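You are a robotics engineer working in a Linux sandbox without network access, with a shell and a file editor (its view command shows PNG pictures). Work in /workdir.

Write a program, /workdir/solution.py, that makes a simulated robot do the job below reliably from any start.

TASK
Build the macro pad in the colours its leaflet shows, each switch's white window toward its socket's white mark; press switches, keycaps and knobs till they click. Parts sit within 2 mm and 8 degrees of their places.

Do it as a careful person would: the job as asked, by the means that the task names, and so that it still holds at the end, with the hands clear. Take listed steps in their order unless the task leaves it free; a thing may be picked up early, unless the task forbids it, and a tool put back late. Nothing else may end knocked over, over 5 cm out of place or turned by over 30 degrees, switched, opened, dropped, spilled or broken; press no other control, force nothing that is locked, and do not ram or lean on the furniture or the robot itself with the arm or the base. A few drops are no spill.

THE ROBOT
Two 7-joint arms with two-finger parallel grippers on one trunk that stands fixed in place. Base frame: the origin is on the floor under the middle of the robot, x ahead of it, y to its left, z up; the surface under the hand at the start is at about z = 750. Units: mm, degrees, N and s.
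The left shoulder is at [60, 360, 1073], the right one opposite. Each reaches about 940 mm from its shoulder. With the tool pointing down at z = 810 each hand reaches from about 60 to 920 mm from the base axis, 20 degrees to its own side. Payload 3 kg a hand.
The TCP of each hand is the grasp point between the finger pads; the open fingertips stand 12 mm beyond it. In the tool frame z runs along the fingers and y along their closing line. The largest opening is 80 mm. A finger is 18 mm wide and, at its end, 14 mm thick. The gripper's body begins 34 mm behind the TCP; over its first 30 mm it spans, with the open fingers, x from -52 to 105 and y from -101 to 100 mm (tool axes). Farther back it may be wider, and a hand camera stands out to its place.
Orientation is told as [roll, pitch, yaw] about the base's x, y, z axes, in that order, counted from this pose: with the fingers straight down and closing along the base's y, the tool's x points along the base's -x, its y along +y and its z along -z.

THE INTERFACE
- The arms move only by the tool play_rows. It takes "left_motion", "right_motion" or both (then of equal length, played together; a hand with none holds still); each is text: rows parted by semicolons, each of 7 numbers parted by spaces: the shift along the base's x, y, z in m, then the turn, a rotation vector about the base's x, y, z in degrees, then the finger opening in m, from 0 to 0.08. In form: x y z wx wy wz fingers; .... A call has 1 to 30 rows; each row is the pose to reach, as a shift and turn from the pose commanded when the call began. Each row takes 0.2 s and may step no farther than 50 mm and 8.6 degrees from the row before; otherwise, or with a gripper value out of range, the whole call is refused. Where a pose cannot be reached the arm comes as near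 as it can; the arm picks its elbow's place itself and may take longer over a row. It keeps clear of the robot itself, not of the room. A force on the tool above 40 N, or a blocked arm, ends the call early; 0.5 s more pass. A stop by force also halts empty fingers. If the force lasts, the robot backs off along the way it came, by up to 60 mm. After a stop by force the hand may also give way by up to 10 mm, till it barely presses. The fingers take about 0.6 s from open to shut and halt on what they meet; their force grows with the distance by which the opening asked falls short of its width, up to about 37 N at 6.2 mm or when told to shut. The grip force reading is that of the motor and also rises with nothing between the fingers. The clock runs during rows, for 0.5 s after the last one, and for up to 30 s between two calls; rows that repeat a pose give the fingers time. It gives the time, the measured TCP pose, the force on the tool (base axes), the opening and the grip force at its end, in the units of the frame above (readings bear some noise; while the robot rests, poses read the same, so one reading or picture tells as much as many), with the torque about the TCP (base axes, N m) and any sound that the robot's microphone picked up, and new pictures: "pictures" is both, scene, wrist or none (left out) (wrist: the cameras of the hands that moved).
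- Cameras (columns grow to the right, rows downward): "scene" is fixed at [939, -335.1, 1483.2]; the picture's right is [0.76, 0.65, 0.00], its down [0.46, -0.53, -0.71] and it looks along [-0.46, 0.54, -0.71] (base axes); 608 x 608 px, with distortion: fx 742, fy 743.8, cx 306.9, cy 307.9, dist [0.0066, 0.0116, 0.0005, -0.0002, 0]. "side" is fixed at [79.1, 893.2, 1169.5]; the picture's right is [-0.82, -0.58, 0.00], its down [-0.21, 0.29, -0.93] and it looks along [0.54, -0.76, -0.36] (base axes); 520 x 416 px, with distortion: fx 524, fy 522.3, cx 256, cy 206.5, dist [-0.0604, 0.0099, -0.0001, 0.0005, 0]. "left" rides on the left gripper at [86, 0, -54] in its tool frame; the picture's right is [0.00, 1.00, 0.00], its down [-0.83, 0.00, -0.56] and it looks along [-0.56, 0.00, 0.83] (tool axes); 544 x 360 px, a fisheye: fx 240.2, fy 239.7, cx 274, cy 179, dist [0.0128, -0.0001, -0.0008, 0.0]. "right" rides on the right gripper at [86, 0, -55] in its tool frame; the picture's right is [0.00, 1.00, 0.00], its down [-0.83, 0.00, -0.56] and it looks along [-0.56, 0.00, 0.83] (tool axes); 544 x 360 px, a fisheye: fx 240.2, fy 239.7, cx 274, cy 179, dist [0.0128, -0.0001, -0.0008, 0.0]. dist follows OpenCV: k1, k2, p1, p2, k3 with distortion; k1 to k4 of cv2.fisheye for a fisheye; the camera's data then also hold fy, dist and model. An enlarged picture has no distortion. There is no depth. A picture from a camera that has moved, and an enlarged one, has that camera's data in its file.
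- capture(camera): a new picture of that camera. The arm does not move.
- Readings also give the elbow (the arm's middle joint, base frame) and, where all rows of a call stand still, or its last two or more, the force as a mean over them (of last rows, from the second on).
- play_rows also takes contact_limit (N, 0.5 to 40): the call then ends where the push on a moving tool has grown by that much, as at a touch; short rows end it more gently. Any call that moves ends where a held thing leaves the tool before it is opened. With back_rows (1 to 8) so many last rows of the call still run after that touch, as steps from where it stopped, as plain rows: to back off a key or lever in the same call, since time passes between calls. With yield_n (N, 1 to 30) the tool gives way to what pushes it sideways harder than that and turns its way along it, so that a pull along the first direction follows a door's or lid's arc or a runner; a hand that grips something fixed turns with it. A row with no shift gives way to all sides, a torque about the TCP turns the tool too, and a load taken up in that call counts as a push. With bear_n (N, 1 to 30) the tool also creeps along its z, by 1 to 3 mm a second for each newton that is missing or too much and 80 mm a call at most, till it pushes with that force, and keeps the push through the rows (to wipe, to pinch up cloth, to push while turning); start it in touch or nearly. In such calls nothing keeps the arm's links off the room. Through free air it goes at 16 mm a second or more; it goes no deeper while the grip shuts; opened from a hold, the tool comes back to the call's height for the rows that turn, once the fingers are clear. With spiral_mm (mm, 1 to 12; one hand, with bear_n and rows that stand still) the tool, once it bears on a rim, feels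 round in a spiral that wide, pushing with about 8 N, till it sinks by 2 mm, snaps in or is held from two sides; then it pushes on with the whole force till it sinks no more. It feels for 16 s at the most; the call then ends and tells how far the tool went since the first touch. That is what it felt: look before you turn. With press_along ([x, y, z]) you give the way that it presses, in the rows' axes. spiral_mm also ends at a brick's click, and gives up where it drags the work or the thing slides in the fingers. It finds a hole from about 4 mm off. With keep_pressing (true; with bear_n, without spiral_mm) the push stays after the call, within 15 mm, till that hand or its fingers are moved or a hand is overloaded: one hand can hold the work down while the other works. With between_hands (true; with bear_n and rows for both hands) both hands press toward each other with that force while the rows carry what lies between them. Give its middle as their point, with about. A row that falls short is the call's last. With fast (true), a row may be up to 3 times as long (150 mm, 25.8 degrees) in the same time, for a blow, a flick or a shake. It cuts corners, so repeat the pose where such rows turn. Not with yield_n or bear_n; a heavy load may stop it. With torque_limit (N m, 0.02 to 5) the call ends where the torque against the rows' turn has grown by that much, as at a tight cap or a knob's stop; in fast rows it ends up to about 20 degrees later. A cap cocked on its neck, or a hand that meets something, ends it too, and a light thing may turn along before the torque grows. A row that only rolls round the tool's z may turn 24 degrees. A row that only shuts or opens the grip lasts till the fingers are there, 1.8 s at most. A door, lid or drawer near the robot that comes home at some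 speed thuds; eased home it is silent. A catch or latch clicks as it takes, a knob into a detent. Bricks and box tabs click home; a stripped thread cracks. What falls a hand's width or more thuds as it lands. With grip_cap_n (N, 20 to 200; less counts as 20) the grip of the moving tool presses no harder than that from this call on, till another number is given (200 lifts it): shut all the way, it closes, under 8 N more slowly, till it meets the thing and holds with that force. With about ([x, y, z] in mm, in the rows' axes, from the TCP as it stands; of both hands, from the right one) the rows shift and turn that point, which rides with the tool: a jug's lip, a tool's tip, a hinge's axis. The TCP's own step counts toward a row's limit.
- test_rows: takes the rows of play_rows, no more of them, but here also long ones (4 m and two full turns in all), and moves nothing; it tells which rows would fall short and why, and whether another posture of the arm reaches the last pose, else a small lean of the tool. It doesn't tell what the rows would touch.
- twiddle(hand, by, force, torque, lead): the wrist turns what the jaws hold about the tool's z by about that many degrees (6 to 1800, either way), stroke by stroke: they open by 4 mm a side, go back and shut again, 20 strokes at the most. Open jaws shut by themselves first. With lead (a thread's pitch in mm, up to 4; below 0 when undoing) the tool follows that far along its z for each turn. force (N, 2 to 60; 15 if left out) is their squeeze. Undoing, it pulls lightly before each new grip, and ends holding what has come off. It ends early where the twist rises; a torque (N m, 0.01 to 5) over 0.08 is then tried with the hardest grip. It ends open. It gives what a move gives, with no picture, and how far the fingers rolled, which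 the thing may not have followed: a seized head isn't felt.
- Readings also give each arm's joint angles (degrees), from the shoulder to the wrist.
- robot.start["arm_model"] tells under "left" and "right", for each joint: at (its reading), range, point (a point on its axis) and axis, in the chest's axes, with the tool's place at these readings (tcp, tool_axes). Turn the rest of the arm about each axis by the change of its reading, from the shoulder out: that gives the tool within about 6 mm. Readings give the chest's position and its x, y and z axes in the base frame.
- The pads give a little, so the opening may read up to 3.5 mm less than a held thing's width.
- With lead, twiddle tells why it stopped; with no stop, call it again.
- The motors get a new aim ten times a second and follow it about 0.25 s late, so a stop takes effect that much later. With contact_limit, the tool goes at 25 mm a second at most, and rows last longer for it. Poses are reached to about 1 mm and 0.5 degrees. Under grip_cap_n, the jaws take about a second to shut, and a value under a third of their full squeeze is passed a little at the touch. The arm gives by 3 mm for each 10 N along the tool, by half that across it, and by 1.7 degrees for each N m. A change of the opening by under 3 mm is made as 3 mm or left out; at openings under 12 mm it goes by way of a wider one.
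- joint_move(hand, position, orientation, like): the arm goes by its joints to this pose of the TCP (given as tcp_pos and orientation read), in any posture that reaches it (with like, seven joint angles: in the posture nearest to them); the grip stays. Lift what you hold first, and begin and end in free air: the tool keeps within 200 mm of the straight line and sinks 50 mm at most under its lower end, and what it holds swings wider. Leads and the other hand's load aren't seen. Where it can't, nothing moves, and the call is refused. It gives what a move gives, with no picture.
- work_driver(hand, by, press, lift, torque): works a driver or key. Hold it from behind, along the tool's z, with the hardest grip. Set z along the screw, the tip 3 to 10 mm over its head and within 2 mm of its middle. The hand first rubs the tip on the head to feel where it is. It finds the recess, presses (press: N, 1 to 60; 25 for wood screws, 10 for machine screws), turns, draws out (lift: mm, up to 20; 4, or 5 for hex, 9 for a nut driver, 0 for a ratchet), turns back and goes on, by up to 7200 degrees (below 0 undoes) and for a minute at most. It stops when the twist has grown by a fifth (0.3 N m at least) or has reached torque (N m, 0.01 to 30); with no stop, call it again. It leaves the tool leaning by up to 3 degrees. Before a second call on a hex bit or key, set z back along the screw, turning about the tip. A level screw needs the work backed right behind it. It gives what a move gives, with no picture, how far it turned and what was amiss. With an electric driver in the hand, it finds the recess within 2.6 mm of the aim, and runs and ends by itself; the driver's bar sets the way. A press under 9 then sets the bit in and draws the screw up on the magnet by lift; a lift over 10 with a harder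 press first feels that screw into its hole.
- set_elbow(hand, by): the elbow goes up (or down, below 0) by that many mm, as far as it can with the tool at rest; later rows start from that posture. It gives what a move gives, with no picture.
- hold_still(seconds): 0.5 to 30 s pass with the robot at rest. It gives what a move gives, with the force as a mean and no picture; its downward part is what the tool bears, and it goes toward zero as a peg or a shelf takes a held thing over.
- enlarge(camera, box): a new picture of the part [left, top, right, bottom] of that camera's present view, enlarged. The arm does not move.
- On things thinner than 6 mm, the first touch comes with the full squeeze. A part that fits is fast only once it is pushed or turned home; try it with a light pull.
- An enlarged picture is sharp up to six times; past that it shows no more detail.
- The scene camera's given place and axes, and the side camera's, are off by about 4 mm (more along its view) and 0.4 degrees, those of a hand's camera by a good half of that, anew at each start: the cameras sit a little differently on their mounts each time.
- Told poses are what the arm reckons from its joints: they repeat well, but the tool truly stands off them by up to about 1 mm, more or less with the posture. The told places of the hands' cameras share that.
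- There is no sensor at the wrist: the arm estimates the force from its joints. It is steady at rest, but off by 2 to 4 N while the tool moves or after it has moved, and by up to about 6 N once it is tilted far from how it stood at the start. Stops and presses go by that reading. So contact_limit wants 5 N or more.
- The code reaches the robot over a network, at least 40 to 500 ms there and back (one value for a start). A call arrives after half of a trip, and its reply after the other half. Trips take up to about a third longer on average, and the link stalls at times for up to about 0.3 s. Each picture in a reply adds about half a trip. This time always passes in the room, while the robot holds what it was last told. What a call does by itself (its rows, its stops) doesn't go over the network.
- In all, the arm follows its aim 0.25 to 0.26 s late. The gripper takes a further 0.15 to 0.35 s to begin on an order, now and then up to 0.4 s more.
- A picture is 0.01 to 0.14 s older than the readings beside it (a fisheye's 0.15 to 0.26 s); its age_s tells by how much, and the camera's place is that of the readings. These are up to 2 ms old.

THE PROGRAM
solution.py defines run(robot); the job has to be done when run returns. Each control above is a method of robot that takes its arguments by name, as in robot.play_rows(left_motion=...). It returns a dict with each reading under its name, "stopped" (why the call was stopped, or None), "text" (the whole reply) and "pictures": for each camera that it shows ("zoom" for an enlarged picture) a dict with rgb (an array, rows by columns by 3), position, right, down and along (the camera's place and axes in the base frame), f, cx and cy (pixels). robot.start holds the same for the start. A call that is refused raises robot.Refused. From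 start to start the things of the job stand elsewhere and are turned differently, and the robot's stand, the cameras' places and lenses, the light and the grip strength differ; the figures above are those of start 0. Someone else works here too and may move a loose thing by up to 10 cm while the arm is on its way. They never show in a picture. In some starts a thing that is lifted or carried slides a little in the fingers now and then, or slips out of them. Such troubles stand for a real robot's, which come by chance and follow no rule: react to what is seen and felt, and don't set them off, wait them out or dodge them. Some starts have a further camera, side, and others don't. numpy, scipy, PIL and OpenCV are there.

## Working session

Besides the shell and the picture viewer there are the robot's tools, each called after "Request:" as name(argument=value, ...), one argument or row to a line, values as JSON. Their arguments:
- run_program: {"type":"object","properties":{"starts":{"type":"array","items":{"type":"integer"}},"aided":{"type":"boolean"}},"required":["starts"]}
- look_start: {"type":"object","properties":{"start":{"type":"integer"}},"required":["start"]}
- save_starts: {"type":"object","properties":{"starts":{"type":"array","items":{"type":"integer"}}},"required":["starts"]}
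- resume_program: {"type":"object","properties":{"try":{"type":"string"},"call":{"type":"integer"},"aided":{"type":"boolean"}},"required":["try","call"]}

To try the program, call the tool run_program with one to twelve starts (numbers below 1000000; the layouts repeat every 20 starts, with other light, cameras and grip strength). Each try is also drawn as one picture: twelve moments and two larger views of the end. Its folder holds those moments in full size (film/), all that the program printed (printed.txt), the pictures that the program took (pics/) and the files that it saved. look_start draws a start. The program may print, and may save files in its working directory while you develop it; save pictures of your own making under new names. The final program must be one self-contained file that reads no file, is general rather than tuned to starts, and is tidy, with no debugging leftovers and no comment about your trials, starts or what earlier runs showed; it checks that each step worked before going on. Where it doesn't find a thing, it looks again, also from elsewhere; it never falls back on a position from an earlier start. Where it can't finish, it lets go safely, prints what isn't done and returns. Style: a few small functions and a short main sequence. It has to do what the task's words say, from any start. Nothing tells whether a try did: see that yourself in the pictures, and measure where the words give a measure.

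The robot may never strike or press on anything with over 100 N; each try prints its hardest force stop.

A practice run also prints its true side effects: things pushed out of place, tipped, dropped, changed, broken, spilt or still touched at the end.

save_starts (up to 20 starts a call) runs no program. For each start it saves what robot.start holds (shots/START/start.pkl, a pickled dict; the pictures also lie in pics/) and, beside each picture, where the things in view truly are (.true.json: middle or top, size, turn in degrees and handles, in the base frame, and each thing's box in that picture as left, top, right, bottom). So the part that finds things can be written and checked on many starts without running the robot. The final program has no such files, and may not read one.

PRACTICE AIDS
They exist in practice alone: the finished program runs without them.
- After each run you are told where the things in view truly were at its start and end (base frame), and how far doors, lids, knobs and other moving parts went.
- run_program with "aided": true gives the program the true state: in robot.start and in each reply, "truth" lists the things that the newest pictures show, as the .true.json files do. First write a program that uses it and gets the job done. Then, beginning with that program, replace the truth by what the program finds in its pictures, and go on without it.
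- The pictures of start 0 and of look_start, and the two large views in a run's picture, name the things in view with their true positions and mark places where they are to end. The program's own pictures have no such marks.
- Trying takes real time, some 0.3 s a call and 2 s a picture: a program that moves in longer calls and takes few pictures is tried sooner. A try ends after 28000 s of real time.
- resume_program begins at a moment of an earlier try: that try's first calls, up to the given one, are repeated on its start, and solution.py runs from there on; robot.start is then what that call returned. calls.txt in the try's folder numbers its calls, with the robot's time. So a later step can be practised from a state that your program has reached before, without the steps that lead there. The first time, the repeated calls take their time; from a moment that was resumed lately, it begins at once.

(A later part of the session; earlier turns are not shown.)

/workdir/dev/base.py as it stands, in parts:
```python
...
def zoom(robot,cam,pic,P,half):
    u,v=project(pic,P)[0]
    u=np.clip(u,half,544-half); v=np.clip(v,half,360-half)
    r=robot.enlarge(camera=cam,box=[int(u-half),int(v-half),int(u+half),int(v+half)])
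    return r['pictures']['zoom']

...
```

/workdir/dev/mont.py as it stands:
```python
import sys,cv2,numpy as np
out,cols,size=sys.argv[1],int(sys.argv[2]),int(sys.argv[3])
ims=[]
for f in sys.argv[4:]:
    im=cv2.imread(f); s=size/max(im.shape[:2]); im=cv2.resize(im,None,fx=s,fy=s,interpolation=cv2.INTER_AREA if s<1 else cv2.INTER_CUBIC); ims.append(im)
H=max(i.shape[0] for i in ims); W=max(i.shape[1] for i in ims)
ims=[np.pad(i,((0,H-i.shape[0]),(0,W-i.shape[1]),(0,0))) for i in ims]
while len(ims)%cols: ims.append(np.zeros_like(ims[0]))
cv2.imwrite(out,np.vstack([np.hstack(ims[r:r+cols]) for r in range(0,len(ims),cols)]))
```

```bash
cd /workdir; grep -E '=====|TOUCH|PRESS|SITS|BLOCK|calib|in hand' runs/009_start2/log.txt | cut -c1-120 | awk '/PRESS/{p=$0;next} {if(p){print p;p=""} print}'
```

```text
#14 calibrate right [611.27 35.60 772.15|r0.0 p0.0 y-0.5] 0.91 [0.88 0.93 0.92 0.94] [2.18 0.56 1.45]
#23 calibrate left [611.64 35.57 771.84|r0.0 p0.0 y-1.0] 0.93 [0.95 0.95 0.91 0.86] [-1.81 -1.34 -0.24]
#23 ===== red switch (-60, 18)
#38 in hand [0.18 0.29 0.10|r0.0 p0.5 y-0.0] 0.75 14.60
#42 in hand [0.13 0.01 -0.38|r-0.0 p0.6 y0.0] 0.77 14.60
#43 TOUCH switch 0.71 [0.33 0.14 0.70|r0.2 p0.5 y0.1] clear 149.76
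#47 PRESS 36 True [0.89 0.65 -1.70|r0.0 p0.6 y0.2]
#50 SITS switch [-0.05 0.58 -0.60|r0.0 p0.0 y-0.0] 0.93
#50 ===== red switch (-33, 18)
#66 in hand [0.20 0.34 0.65|r-0.0 p0.3 y0.0] 0.78 14.60
#70 in hand [0.16 0.18 0.73|r-0.0 p0.3 y-0.0] 0.74 14.60
#74 TOUCH switch 1.76 [-0.12 0.02 1.76|r0.1 p-0.1 y-0.2] clear 124.88
#76 PRESS 22 True [0.37 0.23 0.25|r-0.0 p-0.1 y-0.1]
#79 SITS switch [0.07 -0.05 0.45|r0.0 p0.0 y-0.2] 0.91
#79 ===== red switch (-6, 18)
#95 in hand [0.12 0.21 -0.50|r-0.0 p-0.6 y0.0] 0.77 14.60
#99 in hand [0.03 0.18 -0.11|r0.0 p-0.2 y-0.0] 0.79 14.60
#103 TOUCH switch 1.49 [0.27 0.08 1.49|r0.0 p0.1 y-0.0] clear 100.77
#107 PRESS 36 False [0.88 -0.30 0.29|r-0.0 p-0.2 y0.1]
#112 in hand [0.08 -0.16 0.49|r0.0 p0.0 y0.0] 0.80 14.60
#116 TOUCH switch 1.34 [0.85 -0.56 1.35|r-0.0 p-0.2 y0.0] clear 100.65
#119 PRESS 29 True [0.64 -0.07 0.05|r-0.0 p-0.2 y0.1]
#122 SITS switch [-0.08 0.04 0.29|r0.0 p0.0 y0.2] 0.92
#122 ===== red switch (21, 18)
#136 in hand [0.24 0.29 0.37|r-0.0 p0.1 y0.0] 0.79 14.60
#140 in hand [0.10 0.14 0.21|r0.0 p-0.0 y-0.0] 0.79 14.60
#144 TOUCH switch 1.58 [0.62 -0.08 1.58|r0.2 p-0.1 y-0.2] clear 77.65
#147 PRESS 29 True [0.42 0.21 0.08|r0.0 p-0.0 y-0.1]
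#150 SITS switch [0.04 0.28 0.82|r0.0 p0.0 y-0.0] 0.93
#150 ===== blue switch (-60, -18)
#166 in hand [0.15 0.18 -0.05|r0.0 p0.1 y0.0] 0.76 14.60
#170 in hand [0.08 0.10 0.09|r0.0 p0.4 y-0.0] 0.79 14.60
#174 TOUCH switch 1.45 [0.26 0.19 1.45|r0.2 p-0.1 y0.3] clear 149.31
#176 PRESS 22 True [0.54 0.19 -0.95|r0.0 p0.1 y0.3]
#179 SITS switch [0.04 0.09 0.21|r0.0 p0.0 y0.1] 0.92
#179 ===== blue switch (-33, -18)
#195 in hand [0.22 0.05 -0.01|r0.0 p0.3 y-0.0] 0.78 14.60
#199 in hand [0.20 0.08 0.05|r-0.0 p0.3 y-0.0] 0.78 14.60
#200 TOUCH switch 1.78 [0.13 -0.23 1.78|r0.2 p0.3 y0.2] clear 125.06
#203 PRESS 29 True [0.52 -0.12 -0.63|r0.0 p0.3 y0.2]
#206 SITS switch [-0.03 0.09 0.22|r0.0 p0.0 y0.0] 0.92
#206 ===== blue switch (-6, -18)
#222 in hand [0.23 0.20 -0.01|r-0.0 p0.5 y0.0] 0.74 14.60
#226 in hand [0.18 -0.29 0.13|r0.0 p0.6 y-0.0] 0.79 14.60
#230 TOUCH switch 1.35 [0.31 -0.28 1.35|r0.0 p-0.2 y0.1] clear 102.91
#231 PRESS 15 True [-0.60 -0.61 -0.14|r0.0 p0.1 y0.0]
#234 SITS switch [-0.10 -0.04 -0.22|r0.0 p0.0 y-0.2] 0.93
#234 ===== blue switch (21, -18)
#248 in hand [0.24 -0.07 0.60|r0.0 p0.6 y0.0] 0.72 14.60
#252 in hand [-0.02 0.23 -2.44|r-0.0 p0.4 y-0.0] 0.79 14.60
#256 TOUCH switch 1.23 [0.04 0.07 1.23|r-0.0 p-0.5 y-0.2] clear 80.06
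#258 PRESS 22 True [0.51 0.28 -2.27|r-0.0 p-0.6 y-0.1]
#261 SITS switch [0.00 0.30 0.52|r0.0 p0.0 y-0.1] 0.90
#261 ===== white keycap (-60, 18)
#277 in hand [0.04 -0.33 0.43|r-0.0 p-0.1 y-0.0] 0.75 17.10
#281 in hand [0.12 0.28 -0.11|r-0.0 p-0.4 y0.0] 0.77 17.10
#283 TOUCH keycap 1.76 [-0.31 -0.13 1.76|r0.2 p-0.4 y0.1] clear 152.31
#284 PRESS 15 True [-0.31 0.17 0.36|r0.2 p-0.3 y0.1]
#287 SITS keycap [-0.10 -0.27 -0.18|r0.0 p0.0 y-0.0] 0.89
#287 ===== yellow keycap (-33, 18)
#303 in hand [-0.04 -0.33 1.01|r0.0 p-2.1 y-0.0] 0.75 17.10
#307 in hand [0.03 0.03 0.21|r-0.0 p0.3 y0.0] 0.84 17.10
#308 TOUCH keycap 1.38 [0.39 0.28 1.38|r0.1 p0.3 y-0.2] clear 129.70
#312 PRESS 36 True [0.18 0.07 -2.82|r-0.1 p-0.0 y-0.2]
#315 SITS keycap [-0.21 0.40 -0.42|r0.0 p0.0 y-0.1] 0.91
#315 ===== orange keycap (-6, 18)
#331 in hand [0.10 -0.35 0.69|r-0.0 p0.9 y-0.0] 0.83 17.20
#335 in hand [0.04 -0.03 0.13|r0.0 p0.7 y-0.0] 0.84 17.20
#339 TOUCH keycap 1.86 [-0.16 0.49 1.86|r0.3 p-0.0 y0.2] clear 106.45
#342 PRESS 29 True [-0.67 0.09 0.17|r0.2 p0.1 y0.2]
#345 SITS keycap [-0.07 0.02 0.00|r0.0 p0.0 y0.4] 0.94
#345 ===== pink keycap (21, 18)
#361 in hand [0.13 -0.12 0.39|r-0.0 p-1.0 y-0.0] 0.82 17.20
#365 in hand [-0.04 0.31 1.31|r0.0 p-3.6 y-0.0] 0.74 17.20
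#367 TOUCH keycap 3.01 [-0.05 0.82 3.01|r0.0 p-0.1 y-0.0] clear 78.59
#372 in hand [0.04 -0.24 -2.18|r0.0 p2.7 y0.0] 0.81 16.90
#376 TOUCH keycap 1.29 [-0.12 0.02 1.29|r0.2 p0.2 y-0.0] clear 82.94
#377 PRESS 15 True [0.20 0.02 0.09|r0.2 p0.0 y-0.0]
#380 SITS keycap [-0.22 -0.28 -0.23|r0.0 p0.0 y0.4] 0.92
#380 ===== green keycap (-60, -18)
#396 in hand [0.07 0.05 0.12|r0.0 p-0.2 y-0.0] 0.84 17.10
#400 in hand [-0.06 -0.22 -1.31|r0.0 p-0.7 y0.0] 0.86 16.90
#402 TOUCH keycap 1.89 [-0.69 0.27 1.88|r0.0 p-0.0 y-0.2] clear 153.95
#404 PRESS 22 True [-0.77 0.17 0.78|r-0.1 p-0.0 y-0.3]
#407 SITS keycap [-0.03 0.28 0.29|r0.0 p0.0 y0.1] 0.93
#407 ===== teal keycap (-33, -18)
#423 in hand [-0.02 -0.38 -0.18|r-0.0 p-0.8 y0.0] 0.80 17.10
#427 in hand [-0.37 -0.10 1.66|r-0.0 p-6.1 y-0.0] 0.75 17.10
#431 TOUCH keycap 3.76 [-1.26 0.53 3.65|r-0.0 p0.1 y0.1] clear 123.26
#436 in hand [0.28 0.28 -0.66|r0.0 p2.4 y-0.0] 0.75 17.10
#440 TOUCH keycap 2.70 [-0.39 0.37 2.68|r0.1 p-0.2 y0.1] clear 126.78
#442 PRESS 22 True [-0.40 0.17 1.18|r-0.0 p-0.5 y0.1]
#445 SITS keycap [-0.03 -0.22 0.20|r0.0 p0.0 y0.4] 0.93
#445 ===== purple keycap (-6, -18)
#461 in hand [-0.07 -0.48 0.67|r0.0 p-0.7 y-0.0] 0.84 17.20
#465 in hand [-0.09 -0.05 0.61|r0.0 p-0.3 y0.0] 0.77 17.20
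#469 TOUCH keycap 1.95 [-0.20 0.52 1.95|r-0.3 p0.5 y-0.2] clear 106.18
#473 PRESS 36 True [0.21 0.52 -0.45|r-0.4 p0.3 y-0.2]
#476 SITS keycap [-0.11 0.11 -0.00|r0.0 p0.0 y0.1] 0.93
#476 ===== black keycap (21, -18)
#492 in hand [0.10 -0.09 0.04|r-0.0 p0.5 y-0.0] 0.82 17.10
#496 in hand [-0.03 -0.20 0.03|r-0.0 p0.2 y0.0] 0.84 17.10
#500 TOUCH keycap 1.48 [-0.06 0.27 1.48|r0.3 p-0.1 y0.2] clear 83.91
#503 PRESS 29 True [-0.46 -0.14 0.18|r0.2 p0.0 y0.2]
#506 SITS keycap [0.07 0.15 -0.07|r0.0 p0.0 y0.1] 0.92
#506 ===== gold knob (58, 22)
#522 in hand [0.27 -0.17 -0.24|r-0.0 p-0.9 y-0.0] 0.86 21.10
#526 in hand [0.21 -0.22 -0.14|r0.0 p-0.9 y-0.0] 0.87 21.10
#528 TOUCH knob 0.27 [-0.29 -0.48 0.27|r0.0 p-0.3 y-0.2] clear 48.59
#531 PRESS 29 True [-0.07 -0.18 -1.13|r-0.1 p-0.3 y-0.2]
#534 SITS knob [-0.38 -0.35 -1.10|r0.0 p0.0 y-0.2] 0.84
#534 ===== silver knob (58, -22)
#550 in hand [0.06 -0.25 -0.70|r-0.0 p-1.5 y-0.0] 0.88 21.10
#554 in hand [0.22 -0.07 -0.69|r-0.0 p-1.4 y0.0] 0.85 21.00
#558 TOUCH knob 0.25 [0.28 0.39 0.25|r0.4 p0.3 y0.0] clear 48.52
#560 PRESS 22 True [0.33 0.09 -1.45|r0.3 p0.0 y0.1]
#563 SITS knob [-0.50 -0.09 -0.48|r0.0 p0.0 y-0.6] 0.80
```

View /workdir/runs/009_start2/final.jpg

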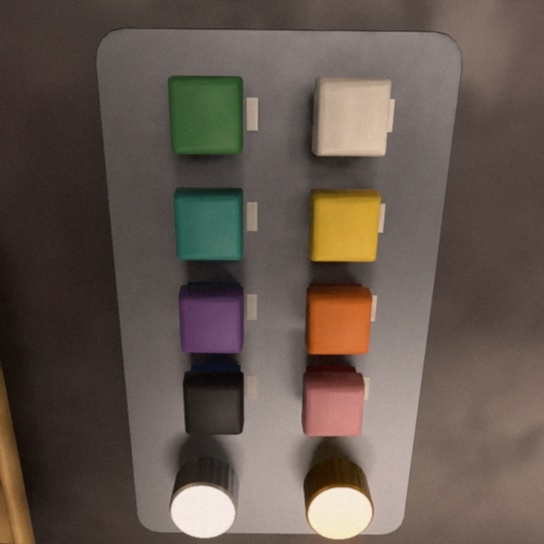

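```bash
cd /workdir; grep -E '^#(8[3-9]|90) ' runs/009_start0/log.txt | cut -c1-260; echo; grep -E '^#(10[3-9]|11[0-9]) ' runs/009_start2/log.txt | cut -c1-300; ls runs/009_start0/pics | tr '\n' ' '; python dev/mont.py dev/m.png 3 520 runs/009_start0/o086_held.jpg runs/009_start0/pics/090_zoom.png runs/009_start0/pics/119_zoom.png runs/009_start2/o365_held.jpg runs/009_start2/o427_held.jpg runs/009_start2/o252_held.jpg
```

```text
#83    . l t127 [621.70 530.00 801.20|r-0.1 p-0.2 y-90.1] err [ 0.44 -0.03 -0.01] gap 18.40 F [2.5, -3.6, 1.8] {'contact_limit': 7} 
#84    . l t128 [621.60 530.10 801.20|r-0.1 p-0.2 y-90.0] err [ 0.34  0.07 -0.01] gap 14.40 F [2.6, -3.3, 1.9]  
#84 held [0.09 0.04 -13.46|r0.1 p0.2 y-0.1] 14.40
#85    . l t129 [621.30 530.10 838.10|r0.0 p-0.1 y-90.0] err [0.04 0.07 0.1 ] gap 14.40 F [1.5, 0.3, -0.1]  
#86 in hand [0.25 0.23 -0.16|r-0.0 p1.6 y-0.0] 0.74 14.40
#87    . l t131 [589.80 302.70 840.20|r0.2 p0.2 y-83.7] err [12.45 89.26 -0.9 ] gap 0.00 F [3.3, -0.3, 0.2]  ['stopped in row 6 (left hand): the held thing left the tool; the commanded pose is now the measured one']
#88    . l t133 [590.00 302.70 840.20|r0.2 p0.2 y-83.7] err [0.2 0.  0. ] gap 21.10 F [3.0, -1.6, 1.9]  
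#88 ===== red switch (-6, 18)
#89    . l t136 [601.90 527.50 1029.60|r0.0 p20.0 y-0.1] err [-0.1 -0.5 -0.4] gap 21.10 F [3.2, -1.4, 1.1]  
#90 sightings red [(-0.13, 568, 479)]

#103    . l t170 [606.30 53.80 786.90|r-0.0 p0.3 y-1.3] err [-0.08  0.23  4.7 ] gap 14.60 F [3.6, 0.0, 0.5] {'contact_limit': 7} ['stopped in row 10 (left hand): the force on the tool changed by as much as was asked; the commanded pose now l']
#103 TOUCH switch 1.49 [0.27 0.08 1.49|r0.0 p0.1 y-0.0] clear 100.77
#104    . l t172 [606.20 53.80 786.80|r-0.0 p0.3 y-1.3] err [-0.1   0.   19.39] gap 14.60 F [3.1, 0.3, 1.9] {'contact_limit': 15} ['stopped in row 6 (left hand): the force on the tool changed by as much as was asked; the commanded pose now li']
#104 PRESS 15 False [0.17 0.08 1.39|r0.0 p0.1 y-0.0]
#105    . l t175 [606.70 53.60 785.90|r-0.0 p0.3 y-1.3] err [ 0.5  -0.2  18.49] gap 14.60 F [2.6, 1.2, 2.0] {'contact_limit': 22} ['stopped in row 9 (left hand): the force on the tool changed by as much as was asked; the commanded pose now li']
#105 PRESS 22 False [0.68 -0.11 0.49|r0.0 p0.1 y-0.0]
#106    . l t178 [606.60 53.50 785.90|r0.0 p0.0 y-1.2] err [-0.1  -0.1  18.49] gap 14.60 F [1.8, 2.9, 2.2] {'contact_limit': 29} ['stopped in row 11 (left hand): the force on the tool passed its limit at 40 N (the readings are from after the']
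#106 PRESS 29 False [0.58 -0.21 0.49|r-0.0 p-0.2 y0.1]
#107    . l t180 [606.90 53.40 785.70|r0.0 p0.0 y-1.2] err [ 0.3  -0.1  18.29] gap 14.60 F [-1.4, 2.7, 7.9] {'contact_limit': 36} ['stopped in row 10 (left hand): the force on the tool passed its limit at 40 N (the readings are from after the']
#107 PRESS 36 False [0.88 -0.30 0.29|r-0.0 p-0.2 y0.1]
#108    . l t182 [606.80 53.60 836.80|r0.0 p0.0 y-1.2] err [-0.1  0.2 -1.2] gap 14.60 F [2.6, 0.2, -2.9]  
#109    . l t183 [606.80 53.40 839.40|r0.0 p0.0 y-1.2] err [ 0.77 -0.32 -1.01] gap 14.60 F [1.7, -0.1, -4.1]  
#110 track [611.43 35.78 771.65|r0.0 p0.0 y-1.2] 0.92
#111    . l t186 [606.10 53.30 800.70|r0.0 p0.0 y-1.2] err [ 0.15 -0.42 -1.05] gap 14.60 F [0.4, 2.0, -0.7] {'contact_limit': 10} 
#112 in hand [0.08 -0.16 0.49|r0.0 p0.0 y0.0] 0.80 14.60
#113    . l t188 [605.70 54.20 800.90|r0.0 p0.0 y-1.2] err [-0.01 -0.1  -0.85] gap 14.60 F [0.8, 1.7, -0.3]  
#114    . l t189 [605.70 54.30 800.80|r0.0 p0.0 y-1.2] err [-0.17  0.32 -0.75] gap 14.60 F [0.8, 1.7, -0.3]  
#115    . l t190 [606.20 53.30 799.70|r0.0 p0.0 y-1.2] err [ 0.17 -0.26 -1.75] gap 14.60 F [0.3, 2.4, 0.1]  
#116    . l t193 [606.70 53.30 786.10|r0.0 p0.0 y-1.2] err [ 0.67 -0.26  2.6 ] gap 14.60 F [3.2, 1.8, 0.4] {'contact_limit': 7} ['stopped in row 10 (left hand): the force on the tool changed by as much as was asked; the commanded pose now l']
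#116 TOUCH switch 1.34 [0.85 -0.56 1.35|r-0.0 p-0.2 y0.0] clear 100.65
#117    . l t195 [606.70 53.30 786.10|r0.0 p0.0 y-1.2] err [ 0.    0.   19.34] gap 14.60 F [2.5, 2.2, 1.2] {'contact_limit': 15} ['stopped in row 6 (left hand): the force on the tool changed by as much as was asked; the commanded pose now li']
#117 PRESS 15 False [0.85 -0.56 1.35|r-0.0 p-0.2 y0.0]
#118    . l t197 [606.70 53.30 786.00|r0.0 p0.0 y-1.2] err [ 0.    0.   19.24] gap 14.60 F [1.0, 2.0, 2.2] {'contact_limit': 22} ['stopped in row 8 (left hand): the force on the tool changed by as much as was asked; the commanded pose now li']
#118 PRESS 22 False [0.85 -0.56 1.25|r-0.0 p-0.2 y0.0]
#119    . l t200 [606.50 53.80 784.80|r0.0 p0.0 y-1.1] err [-0.2   0.5  18.04] gap 14.60 F [1.3, 2.5, -1.8] {'contact_limit': 29} ['heard: snap', 'stopped in row 10 (left hand): the force on the tool changed by as much as was asked; the commanded pose now l']
#119 PRESS 29 True [0.64 -0.07 0.05|r-0.0 p-0.2 y0.1]
000_left.json 000_left.png 000_right.json 000_right.png 000_scene.json 000_scene.png 000_side.json 000_side.png 003_zoom.json 003_zoom.png 006_zoom.json 006_zoom.png 008_zoom.json 008_zoom.png 011_zoom.json 011_zoom.png 013_zoom.json 013_zoom.png 016_zoom.json 016_zoom.png 018_zoom.json 018_zoom.png 021_zoom.json 021_zoom.png 025_zoom.json 025_zoom.png 034_zoom.json 034_zoom.png 037_zoom.json 037_zoom.png 039_zoom.json 039_zoom.png 052_zoom.json 052_zoom.png 056_zoom.json 056_zoom.png 058_zoom.json 058_zoom.png 062_zoom.json 062_zoom.png 072_zoom.json 072_zoom.png 074_zoom.json 074_zoom.png 077_zoom.json 077_zoom.png 086_zoom.json 086_zoom.png 090_zoom.json 090_zoom.png 093_zoom.json 093_zoom.png 096_zoom.json 096_zoom.png 106_zoom.json 106_zoom.png 111_zoom.json 111_zoom.png 113_zoom.json 113_zoom.png 117_zoom.json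 117_zoom.png 126_zoom.json 126_zoom.png 128_zoom.json 128_zoom.png 131_zoom.json 131_zoom.png 141_zoom.json 141_zoom.png 145_zoom.json 145_zoom.png 147_zoom.json 147_zoom.png 149_zoom.json 149_zoom.png 152_zoom.json 152_zoom.png 154_zoom.json 154_zoom.png 157_zoom.json 157_zoom.png 161_zoom.json 161_zoom.png 163_zoom.json 163_zoom.png 166_zoom.json 166_zoom.png 172_zoom.json 172_zoom.png 175_zoom.json 175_zoom.png 179_zoom.json 179_zoom.png 184_zoom.json 184_zoom.png 188_zoom.json 188_zoom.png 192_zoom.json 192_zoom.png 195_zoom.json 195_zoom.png 197_zoom.json 197_zoom.png 201_zoom.json 201_zoom.png 204_zoom.json 204_zoom.png 206_zoom.json 206_zoom.png 210_zoom.json 210_zoom.png 218_zoom.json 218_zoom.png 221_zoom.json 221_zoom.png [ WARN:0@0.025] global loadsave.cpp:275 findDecoder imread_('runs/009_start0/pics/119_zoom.png'): can't open/read file: check file path/integrity
Traceback (most recent call last):
  File "/workdir/dev/mont.py", line 5, in <module>
    im=cv2.imread(f); s=size/max(im.shape[:2]); im=cv2.resize(im,None,fx=s,fy=s,interpolation=cv2.INTER_AREA if s<1 else cv2.INTER_CUBIC); ims.append(im)
                                 ^^^^^^^^
AttributeError: 'NoneType' object has no attribute 'shape'
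```

View /workdir/dev/m.png

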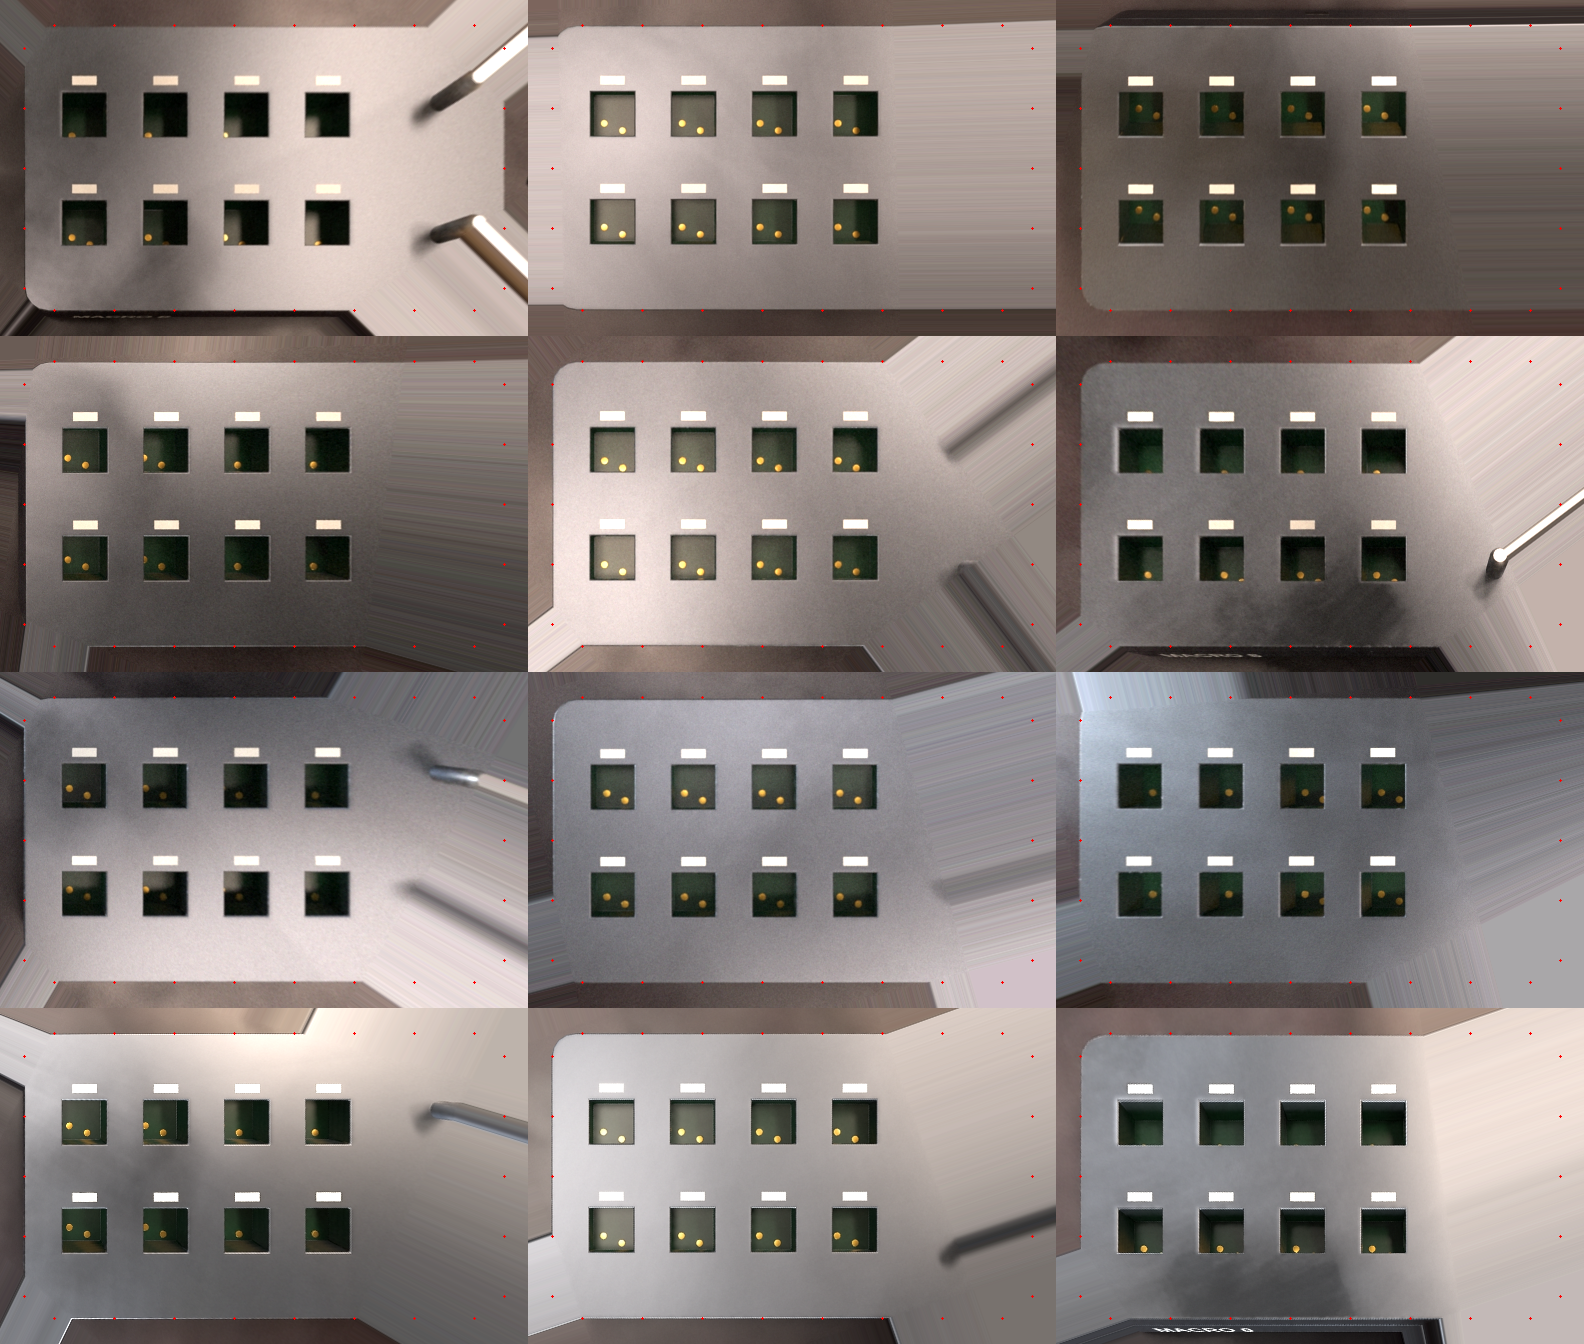

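```bash
cd /workdir; head -30 runs/009_start0/calls.txt | cut -c1-130; grep -n enlarge runs/009_start0/calls.txt | cut -c1-60 | sed -n 20,34p; ls runs/009_start0 | tr '\n' ' ' | cut -c1-900; head -12 runs/009_start0/log.txt | cut -c1-150
```

```text
1 2.6 s play_rows
2 4.7 s play_rows
3 4.9 s enlarge
4 8.1 s play_rows
5 8.2 s enlarge
6 11.6 s play_rows
7 11.8 s enlarge
8 14.4 s play_rows
9 14.6 s enlarge
10 16.9 s play_rows
11 17.1 s enlarge
12 20.7 s play_rows
13 20.9 s enlarge
14 24.5 s play_rows
15 24.7 s enlarge
16 27.3 s play_rows
17 27.4 s enlarge
18 31.3 s play_rows
19 32.9 s play_rows
20 33.1 s enlarge
21 34.9 s play_rows
22 36.2 s play_rows
23 37.5 s play_rows
24 38.7 s play_rows
25 40.6 s play_rows
26 42.1 s play_rows
27 43.2 s play_rows
28 43.3 s enlarge
29 45.5 s play_rows
30 45.7 s enlarge
70:70 105.6 s enlarge
73:73 110.2 s enlarge
75:75 113.2 s enlarge
78:78 118.9 s enlarge
86:86 129.5 s enlarge
90:90 136.5 s enlarge
92:92 139.1 s enlarge
95:95 144.8 s enlarge
103:103 155.2 s enlarge
105:105 157.9 s enlarge
107:107 160.9 s enlarge
116:116 175.3 s enlarge
119:119 180.0 s enlarge
121:121 183.6 s enlarge
123:123 186.8 s enlarge
calls.txt film film.png final.jpg log.txt o003_find.jpg o017_rough.jpg o020_fine.jpg o028_held.jpg o030_track.jpg o032_held.jpg o042_sits.jpg o047_rough.jpg o050_fine.jpg o058_held.jpg o060_track.jpg o062_held.jpg o070_sits.jpg o075_rough.jpg o078_fine.jpg o086_held.jpg o092_rough.jpg o095_fine.jpg o103_held.jpg o105_track.jpg o107_held.jpg o116_sits.jpg o127_rough.jpg o130_fine.jpg o135_rough.jpg o138_fine.jpg o143_rough.jpg o146_fine.jpg o149_rough.jpg o153_fine.jpg o157_rough.jpg o160_fine.jpg o165_rough.jpg o168_fine.jpg o173_rough.jpg o176_fine.jpg pics printed.txt solution.py v003_find.pkl v017_rough.pkl v020_fine.pkl v028_held.pkl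 v030_track.pkl v032_held.pkl v042_sits.pkl v047_rough.pkl v050_fine.pkl v058_held.pkl v060_track.pkl v062_held.pkl v070_sits.pkl v075_rough.pkl v078_fine.pkl v086_held.pkl v092_rough.pkl v095_fine.pkl v103_held.pkl v105_track.pkl v107_held.pkl v116_sits.
#1    . r t3 [419.90 -449.60 1019.70|r0.0 p0.0 y-0.1] err [-0.1  0.4 -0.3] gap 79.90 F [-0.7, -1.0, 1.2]  
#2    . l t5 [559.60 109.80 1029.40|r0.2 p20.1 y0.2] err [-0.4 -0.2 -0.6] gap 79.90 F [5.2, -1.2, 2.0]  
#3 find_pad [563.23 207.71 769.50|r0.0 p0.0 y-81.6] 0.96
#4    . l t8 [542.60 207.50 930.30|r0.0 p-30.1 y-0.2] err [-0.02  0.71  0.3 ] gap 79.90 F [-2.6, -4.4, 3.7]  
#5 printed switch [0.25 0.39]
#5 printed keycap [0.11 0.1  0.09 0.18 0.15 0.3  0.23 0.24]
#5 printed knob [0.28 0.12]
#6    . l t12 [560.70 216.30 842.60|r0.1 p0.2 y44.8] err [-0.45 -0.38 -0.1 ] gap 79.90 F [2.8, -2.8, -1.1]  
#8    . l t14 [580.50 217.50 883.00|r0.3 p30.0 y0.3] err [-0.65  0.82  0.3 ] gap 79.90 F [3.4, 0.3, 0.1]  
#10    . l t17 [520.80 216.90 843.00|r0.2 p-14.9 y0.1] err [-0.35  0.22  0.3 ] gap 79.90 F [0.6, -1.0, 1.3]  
#12    . l t21 [560.80 217.00 842.90|r0.4 p-0.1 y-90.0] err [-0.35  0.32  0.2 ] gap 79.90 F [2.2, 0.5, -0.1]  
#13 calibrate left [560.81 204.88 772.74|r0.0 p0.0 y-81.9] 0.88 [0.93 0.93 0.9  0.9 ] [-1.35 -0.68 -3.67]
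```

```bash
cd /workdir; cat > dev/pic.py <<'E'
import sys,glob
run=sys.argv[1]; calls=[int(l.split()[0]) for l in open(run+'/calls.txt') if 'enlarge' in l]; pics=sorted(glob.glob(run+'/pics/*zoom.png'),key=lambda f:int(f.split('/')[-1].split('_')[0]))
assert len(calls)==len(pics),(len(calls),len(pics))
print(*[pics[calls.index(int(c))] for c in sys.argv[2:]])
E
python dev/mont.py dev/m.png 3 520 runs/009_start0/o086_held.jpg $(python dev/pic.py runs/009_start0 123 ) runs/009_start0/final.jpg runs/009_start2/o365_held.jpg runs/009_start2/o427_held.jpg runs/009_start2/o252_held.jpg
```

```text
(no output)
```

View /workdir/dev/m.png

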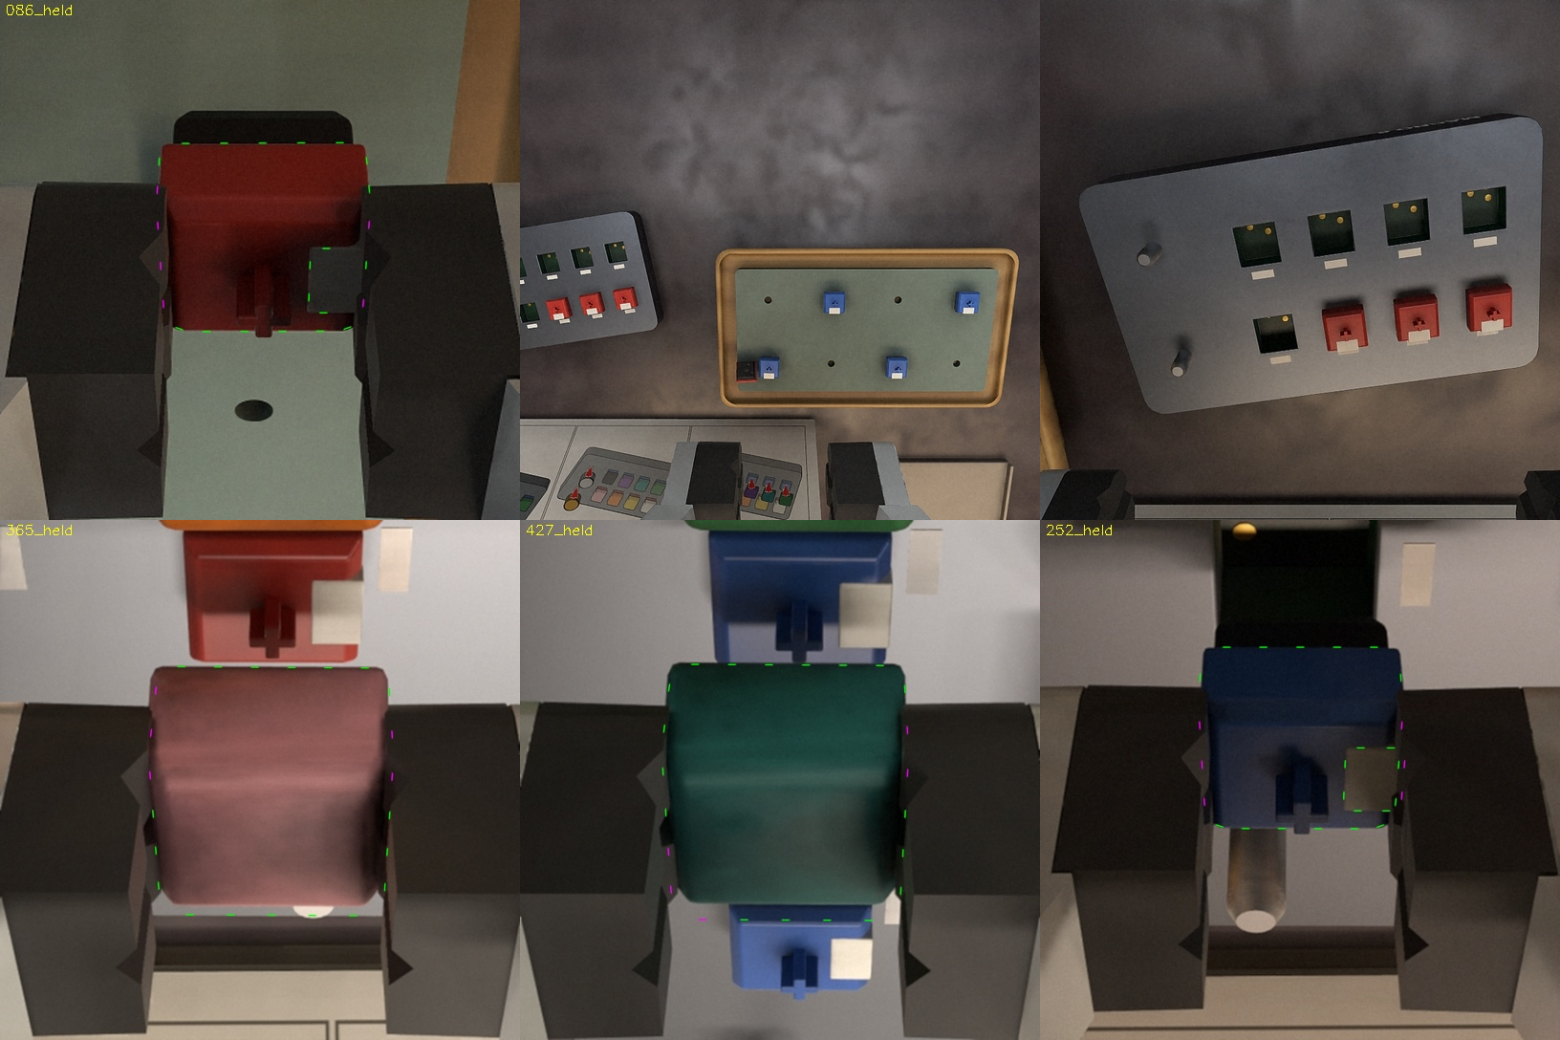

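```bash
cd /workdir; grep -B8 TOUCH runs/009_start2/log.txt | grep -E '    \.|TOUCH' | sed -E 's/ t[0-9]+ \[[^|]*\|/ /; s/gap.*F/F/; s/\[.stopped.*//' | cut -c1-110 | sed -n 1,75p
```

```text
#37    . l r0.0 p-0.1 y-90.0] err [-0.25  0.74 -0.8 ] F [2.8, 0.4, -0.6]  
#39    . l r0.2 p-0.1 y-0.9] err [ 0.01  0.5  -0.64] F [1.2, 0.5, -2.6]  
#41    . l r0.2 p-0.1 y-1.0] err [-0.36  0.13 -0.23] F [1.6, 0.4, -0.7] {'contact_limit': 10} 
#43    . l r0.2 p-0.1 y-0.9] err [0.04 0.13 3.48] F [1.1, -0.3, 2.1] {'contact_limit': 7} 
#43 TOUCH switch 0.71 [0.33 0.14 0.70|r0.2 p0.5 y0.1] clear 149.76
#67    . l r-0.1 p0.1 y-1.2] err [-0.47  0.13  1.29] F [2.1, 1.3, -0.6]  
#69    . l r-0.1 p0.1 y-1.2] err [-0.66  0.05  1.12] F [1.6, 2.5, -0.1] {'contact_limit': 10} 
#71    . l r0.1 p-0.4 y-1.3] err [-1.19  0.28  1.22] F [1.3, 1.8, 0.3]  
#72    . l r0.1 p-0.4 y-1.2] err [-0.22 -0.09  1.02] F [0.8, 3.1, 0.6]  
#73    . l r0.1 p-0.4 y-1.2] err [-0.35  0.23  0.92] F [0.8, 2.1, 0.3]  
#74    . l r0.1 p-0.4 y-1.3] err [-0.35 -0.07  5.68] F [1.5, 2.8, -0.2] {'contact_limit': 7} 
#74 TOUCH switch 1.76 [-0.12 0.02 1.76|r0.1 p-0.1 y-0.2] clear 124.88
#96    . l r0.0 p0.2 y-1.2] err [-0.62  0.49  0.13] F [2.3, 0.9, -0.1]  
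#98    . l r-0.0 p0.2 y-1.3] err [-1.11  0.2  -0.39] F [2.0, 1.2, 0.6] {'contact_limit': 10} 
#100    . l r-0.0 p0.2 y-1.3] err [-0.73  0.18 -0.19] F [3.0, 1.6, -1.0]  
#101    . l r-0.0 p0.2 y-1.3] err [-0.36  0.15  0.01] F [3.1, 1.6, -1.0]  
#102    . l r-0.0 p0.2 y-1.3] err [-0.88 -0.27  0.21] F [2.9, 2.0, -0.7]  
#103    . l r-0.0 p0.3 y-1.3] err [-0.08  0.23  4.7 ] F [3.6, 0.0, 0.5] {'contact_limit': 7} 
#103 TOUCH switch 1.49 [0.27 0.08 1.49|r0.0 p0.1 y-0.0] clear 100.77
#109    . l r0.0 p0.0 y-1.2] err [ 0.77 -0.32 -1.01] F [1.7, -0.1, -4.1]  
#111    . l r0.0 p0.0 y-1.2] err [ 0.15 -0.42 -1.05] F [0.4, 2.0, -0.7] {'contact_limit': 10} 
#113    . l r0.0 p0.0 y-1.2] err [-0.01 -0.1  -0.85] F [0.8, 1.7, -0.3]  
#114    . l r0.0 p0.0 y-1.2] err [-0.17  0.32 -0.75] F [0.8, 1.7, -0.3]  
#115    . l r0.0 p0.0 y-1.2] err [ 0.17 -0.26 -1.75] F [0.3, 2.4, 0.1]  
#116    . l r0.0 p0.0 y-1.2] err [ 0.67 -0.26  2.6 ] F [3.2, 1.8, 0.4] {'contact_limit': 7} 
#116 TOUCH switch 1.34 [0.85 -0.56 1.35|r-0.0 p-0.2 y0.0] clear 100.65
#137    . l r-0.3 p-0.3 y-1.4] err [-0.14 -0.13  0.6 ] F [3.0, 1.7, -0.3]  
#139    . l r0.2 p-0.1 y-1.4] err [ 0.33 -0.43  0.27] F [3.6, 2.7, 0.3] {'contact_limit': 10} 
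#141    . l r0.2 p-0.1 y-1.4] err [ 0.75 -0.72  0.27] F [3.6, 2.8, 0.3]  
#142    . l r0.2 p-0.1 y-1.4] err [-0.13 -0.42  0.27] F [1.4, 0.5, -0.3]  
#143    . l r0.2 p-0.1 y-1.4] err [ 0.39 -0.51  0.37] F [0.9, 2.6, -2.0]  
#144    . l r0.2 p-0.1 y-1.4] err [ 0.49 -0.51  4.96] F [2.8, -0.1, 3.3] {'contact_limit': 7} 
#144 TOUCH switch 1.58 [0.62 -0.08 1.58|r0.2 p-0.1 y-0.2] clear 77.65
#167    . l r-0.2 p-0.1 y-1.5] err [-0.1  -0.14 -0.18] F [0.4, 2.7, -1.9]  
#169    . l r0.0 p0.0 y-1.1] err [ 0.38  0.28 -0.34] F [3.1, 0.7, 1.5] {'contact_limit': 10} 
#171    . l r0.2 p-0.5 y-1.2] err [ 0.33 -0.64 -0.14] F [1.3, 0.9, -0.3]  
#172    . l r0.2 p-0.5 y-1.1] err [-0.12 -0.66  0.06] F [1.7, 1.3, -0.1]  
#173    . l r0.2 p-0.5 y-1.1] err [ 0.43 -0.18  0.06] F [1.3, 1.3, -0.3]  
#174    . l r0.2 p-0.5 y-1.1] err [ 0.13 -0.48  4.52] F [2.2, 0.9, -1.7] {'contact_limit': 7} 
#174 TOUCH switch 1.45 [0.26 0.19 1.45|r0.2 p-0.1 y0.3] clear 149.31
#194    . l r0.3 p0.0 y-89.5] err [-0.7   0.06  0.7 ] F [2.2, 0.5, -2.0]  
#196    . l r0.2 p0.0 y-1.7] err [-0.47  0.14  0.58] F [4.3, 1.8, -0.4]  
#198    . l r0.1 p0.0 y-1.2] err [-0.36 -0.01  1.63] F [0.4, 0.9, 0.3] {'contact_limit': 10} 
#200    . l r0.2 p0.0 y-1.2] err [-0.16 -0.31  6.4 ] F [1.8, 1.8, 1.7] {'contact_limit': 7} 
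#200 TOUCH switch 1.78 [0.13 -0.23 1.78|r0.2 p0.3 y0.2] clear 125.06
#223    . l r0.3 p-0.1 y-1.8] err [-0.29  0.51  0.05] F [3.4, 2.0, -1.2]  
#225    . l r0.3 p-0.1 y-1.9] err [-0.82 -0.1  -0.59] F [3.2, 1.4, -2.7] {'contact_limit': 10} 
#227    . l r0.0 p-0.8 y-1.4] err [-0.43 -0.09 -0.39] F [3.0, 3.1, -1.4]  
#228    . l r0.0 p-0.8 y-1.4] err [-0.04 -0.08 -0.19] F [3.1, 3.2, -1.4]  
#229    . l r0.0 p-0.8 y-1.4] err [ 0.35 -0.07  0.01] F [3.0, 3.2, -1.5]  
#230    . l r0.0 p-0.8 y-1.3] err [ 0.25 -0.37  4.36] F [3.5, 0.7, 0.5] {'contact_limit': 7} 
#230 TOUCH switch 1.35 [0.31 -0.28 1.35|r0.0 p-0.2 y0.1] clear 102.91
#249    . l r-0.2 p-0.4 y-1.6] err [0.79 0.69 0.9 ] F [4.9, 1.1, 0.2]  
#251    . l r-0.2 p-0.4 y-1.6] err [0.35 0.44 0.87] F [1.8, 2.9, 0.5] {'contact_limit': 10} 
#253    . l r-0.2 p-0.4 y-1.6] err [0.78 1.1  0.87] F [1.8, 2.7, 0.5]  
#254    . l r0.0 p-0.9 y-1.6] err [0.52 0.47 0.97] F [2.4, 1.1, 0.7]  
#255    . l r0.0 p-0.9 y-1.6] err [ 0.25 -0.16  0.97] F [2.3, 1.0, 0.8]  
#256    . l r0.0 p-0.9 y-1.6] err [0.55 0.54 5.2 ] F [3.1, 0.2, 0.5] {'contact_limit': 7} 
#256 TOUCH switch 1.23 [0.04 0.07 1.23|r-0.0 p-0.5 y-0.2] clear 80.06
#276    . r r0.1 p-0.1 y90.3] err [-0.24  0.73 -0.4 ] F [-0.4, -0.1, 0.4]  
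#278    . r r0.2 p0.0 y-1.4] err [0.22 0.84 0.52] F [1.6, -0.2, 0.2]  
#280    . r r0.2 p0.0 y-0.8] err [0.18 1.1  0.28] F [1.2, -0.7, 0.8] {'contact_limit': 10} 
#282    . r r0.2 p0.0 y-0.8] err [-0.02  1.27  0.08] F [1.7, -0.6, 1.2]  
#283    . r r0.2 p0.0 y-0.8] err [-0.12  0.97  4.84] F [0.8, -0.4, 0.9] {'contact_limit': 7} 
#283 TOUCH keycap 1.76 [-0.31 -0.13 1.76|r0.2 p-0.4 y0.1] clear 152.31
#302    . r r-0.1 p-0.4 y90.5] err [ 0.44 -0.25 -0.1 ] F [0.7, 0.0, -1.1]  
#304    . r r0.1 p0.0 y-1.0] err [ 0.65 -0.37 -0.12] F [0.2, -0.4, -0.2]  
#306    . r r0.1 p0.0 y-0.9] err [ 0.1   0.04 -0.23] F [1.4, 0.5, 0.9] {'contact_limit': 10} 
#308    . r r0.1 p0.0 y-0.9] err [0.3  0.24 4.15] F [0.8, -0.8, -0.8] {'contact_limit': 7} 
#308 TOUCH keycap 1.38 [0.39 0.28 1.38|r0.1 p0.3 y-0.2] clear 129.70
#332    . r r0.3 p0.2 y-0.5] err [-0.37 -0.11 -0.1 ] F [1.3, -0.2, 0.6]  
#334    . r r0.3 p0.2 y-0.5] err [-0.27 -0.38  0.13] F [1.0, -0.3, -0.5] {'contact_limit': 10} 
#336    . r r0.3 p-0.7 y-0.5] err [0.16 0.12 0.13] F [-0.1, -0.9, -0.9]  
#337    . r r0.3 p-0.7 y-0.5] err [-0.22 -0.88 -0.07] F [0.9, -1.3, -0.3]  
#338    . r r0.3 p-0.7 y-0.5] err [ 0.01 -0.48 -0.17] F [1.5, -0.4, 0.0]  
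```

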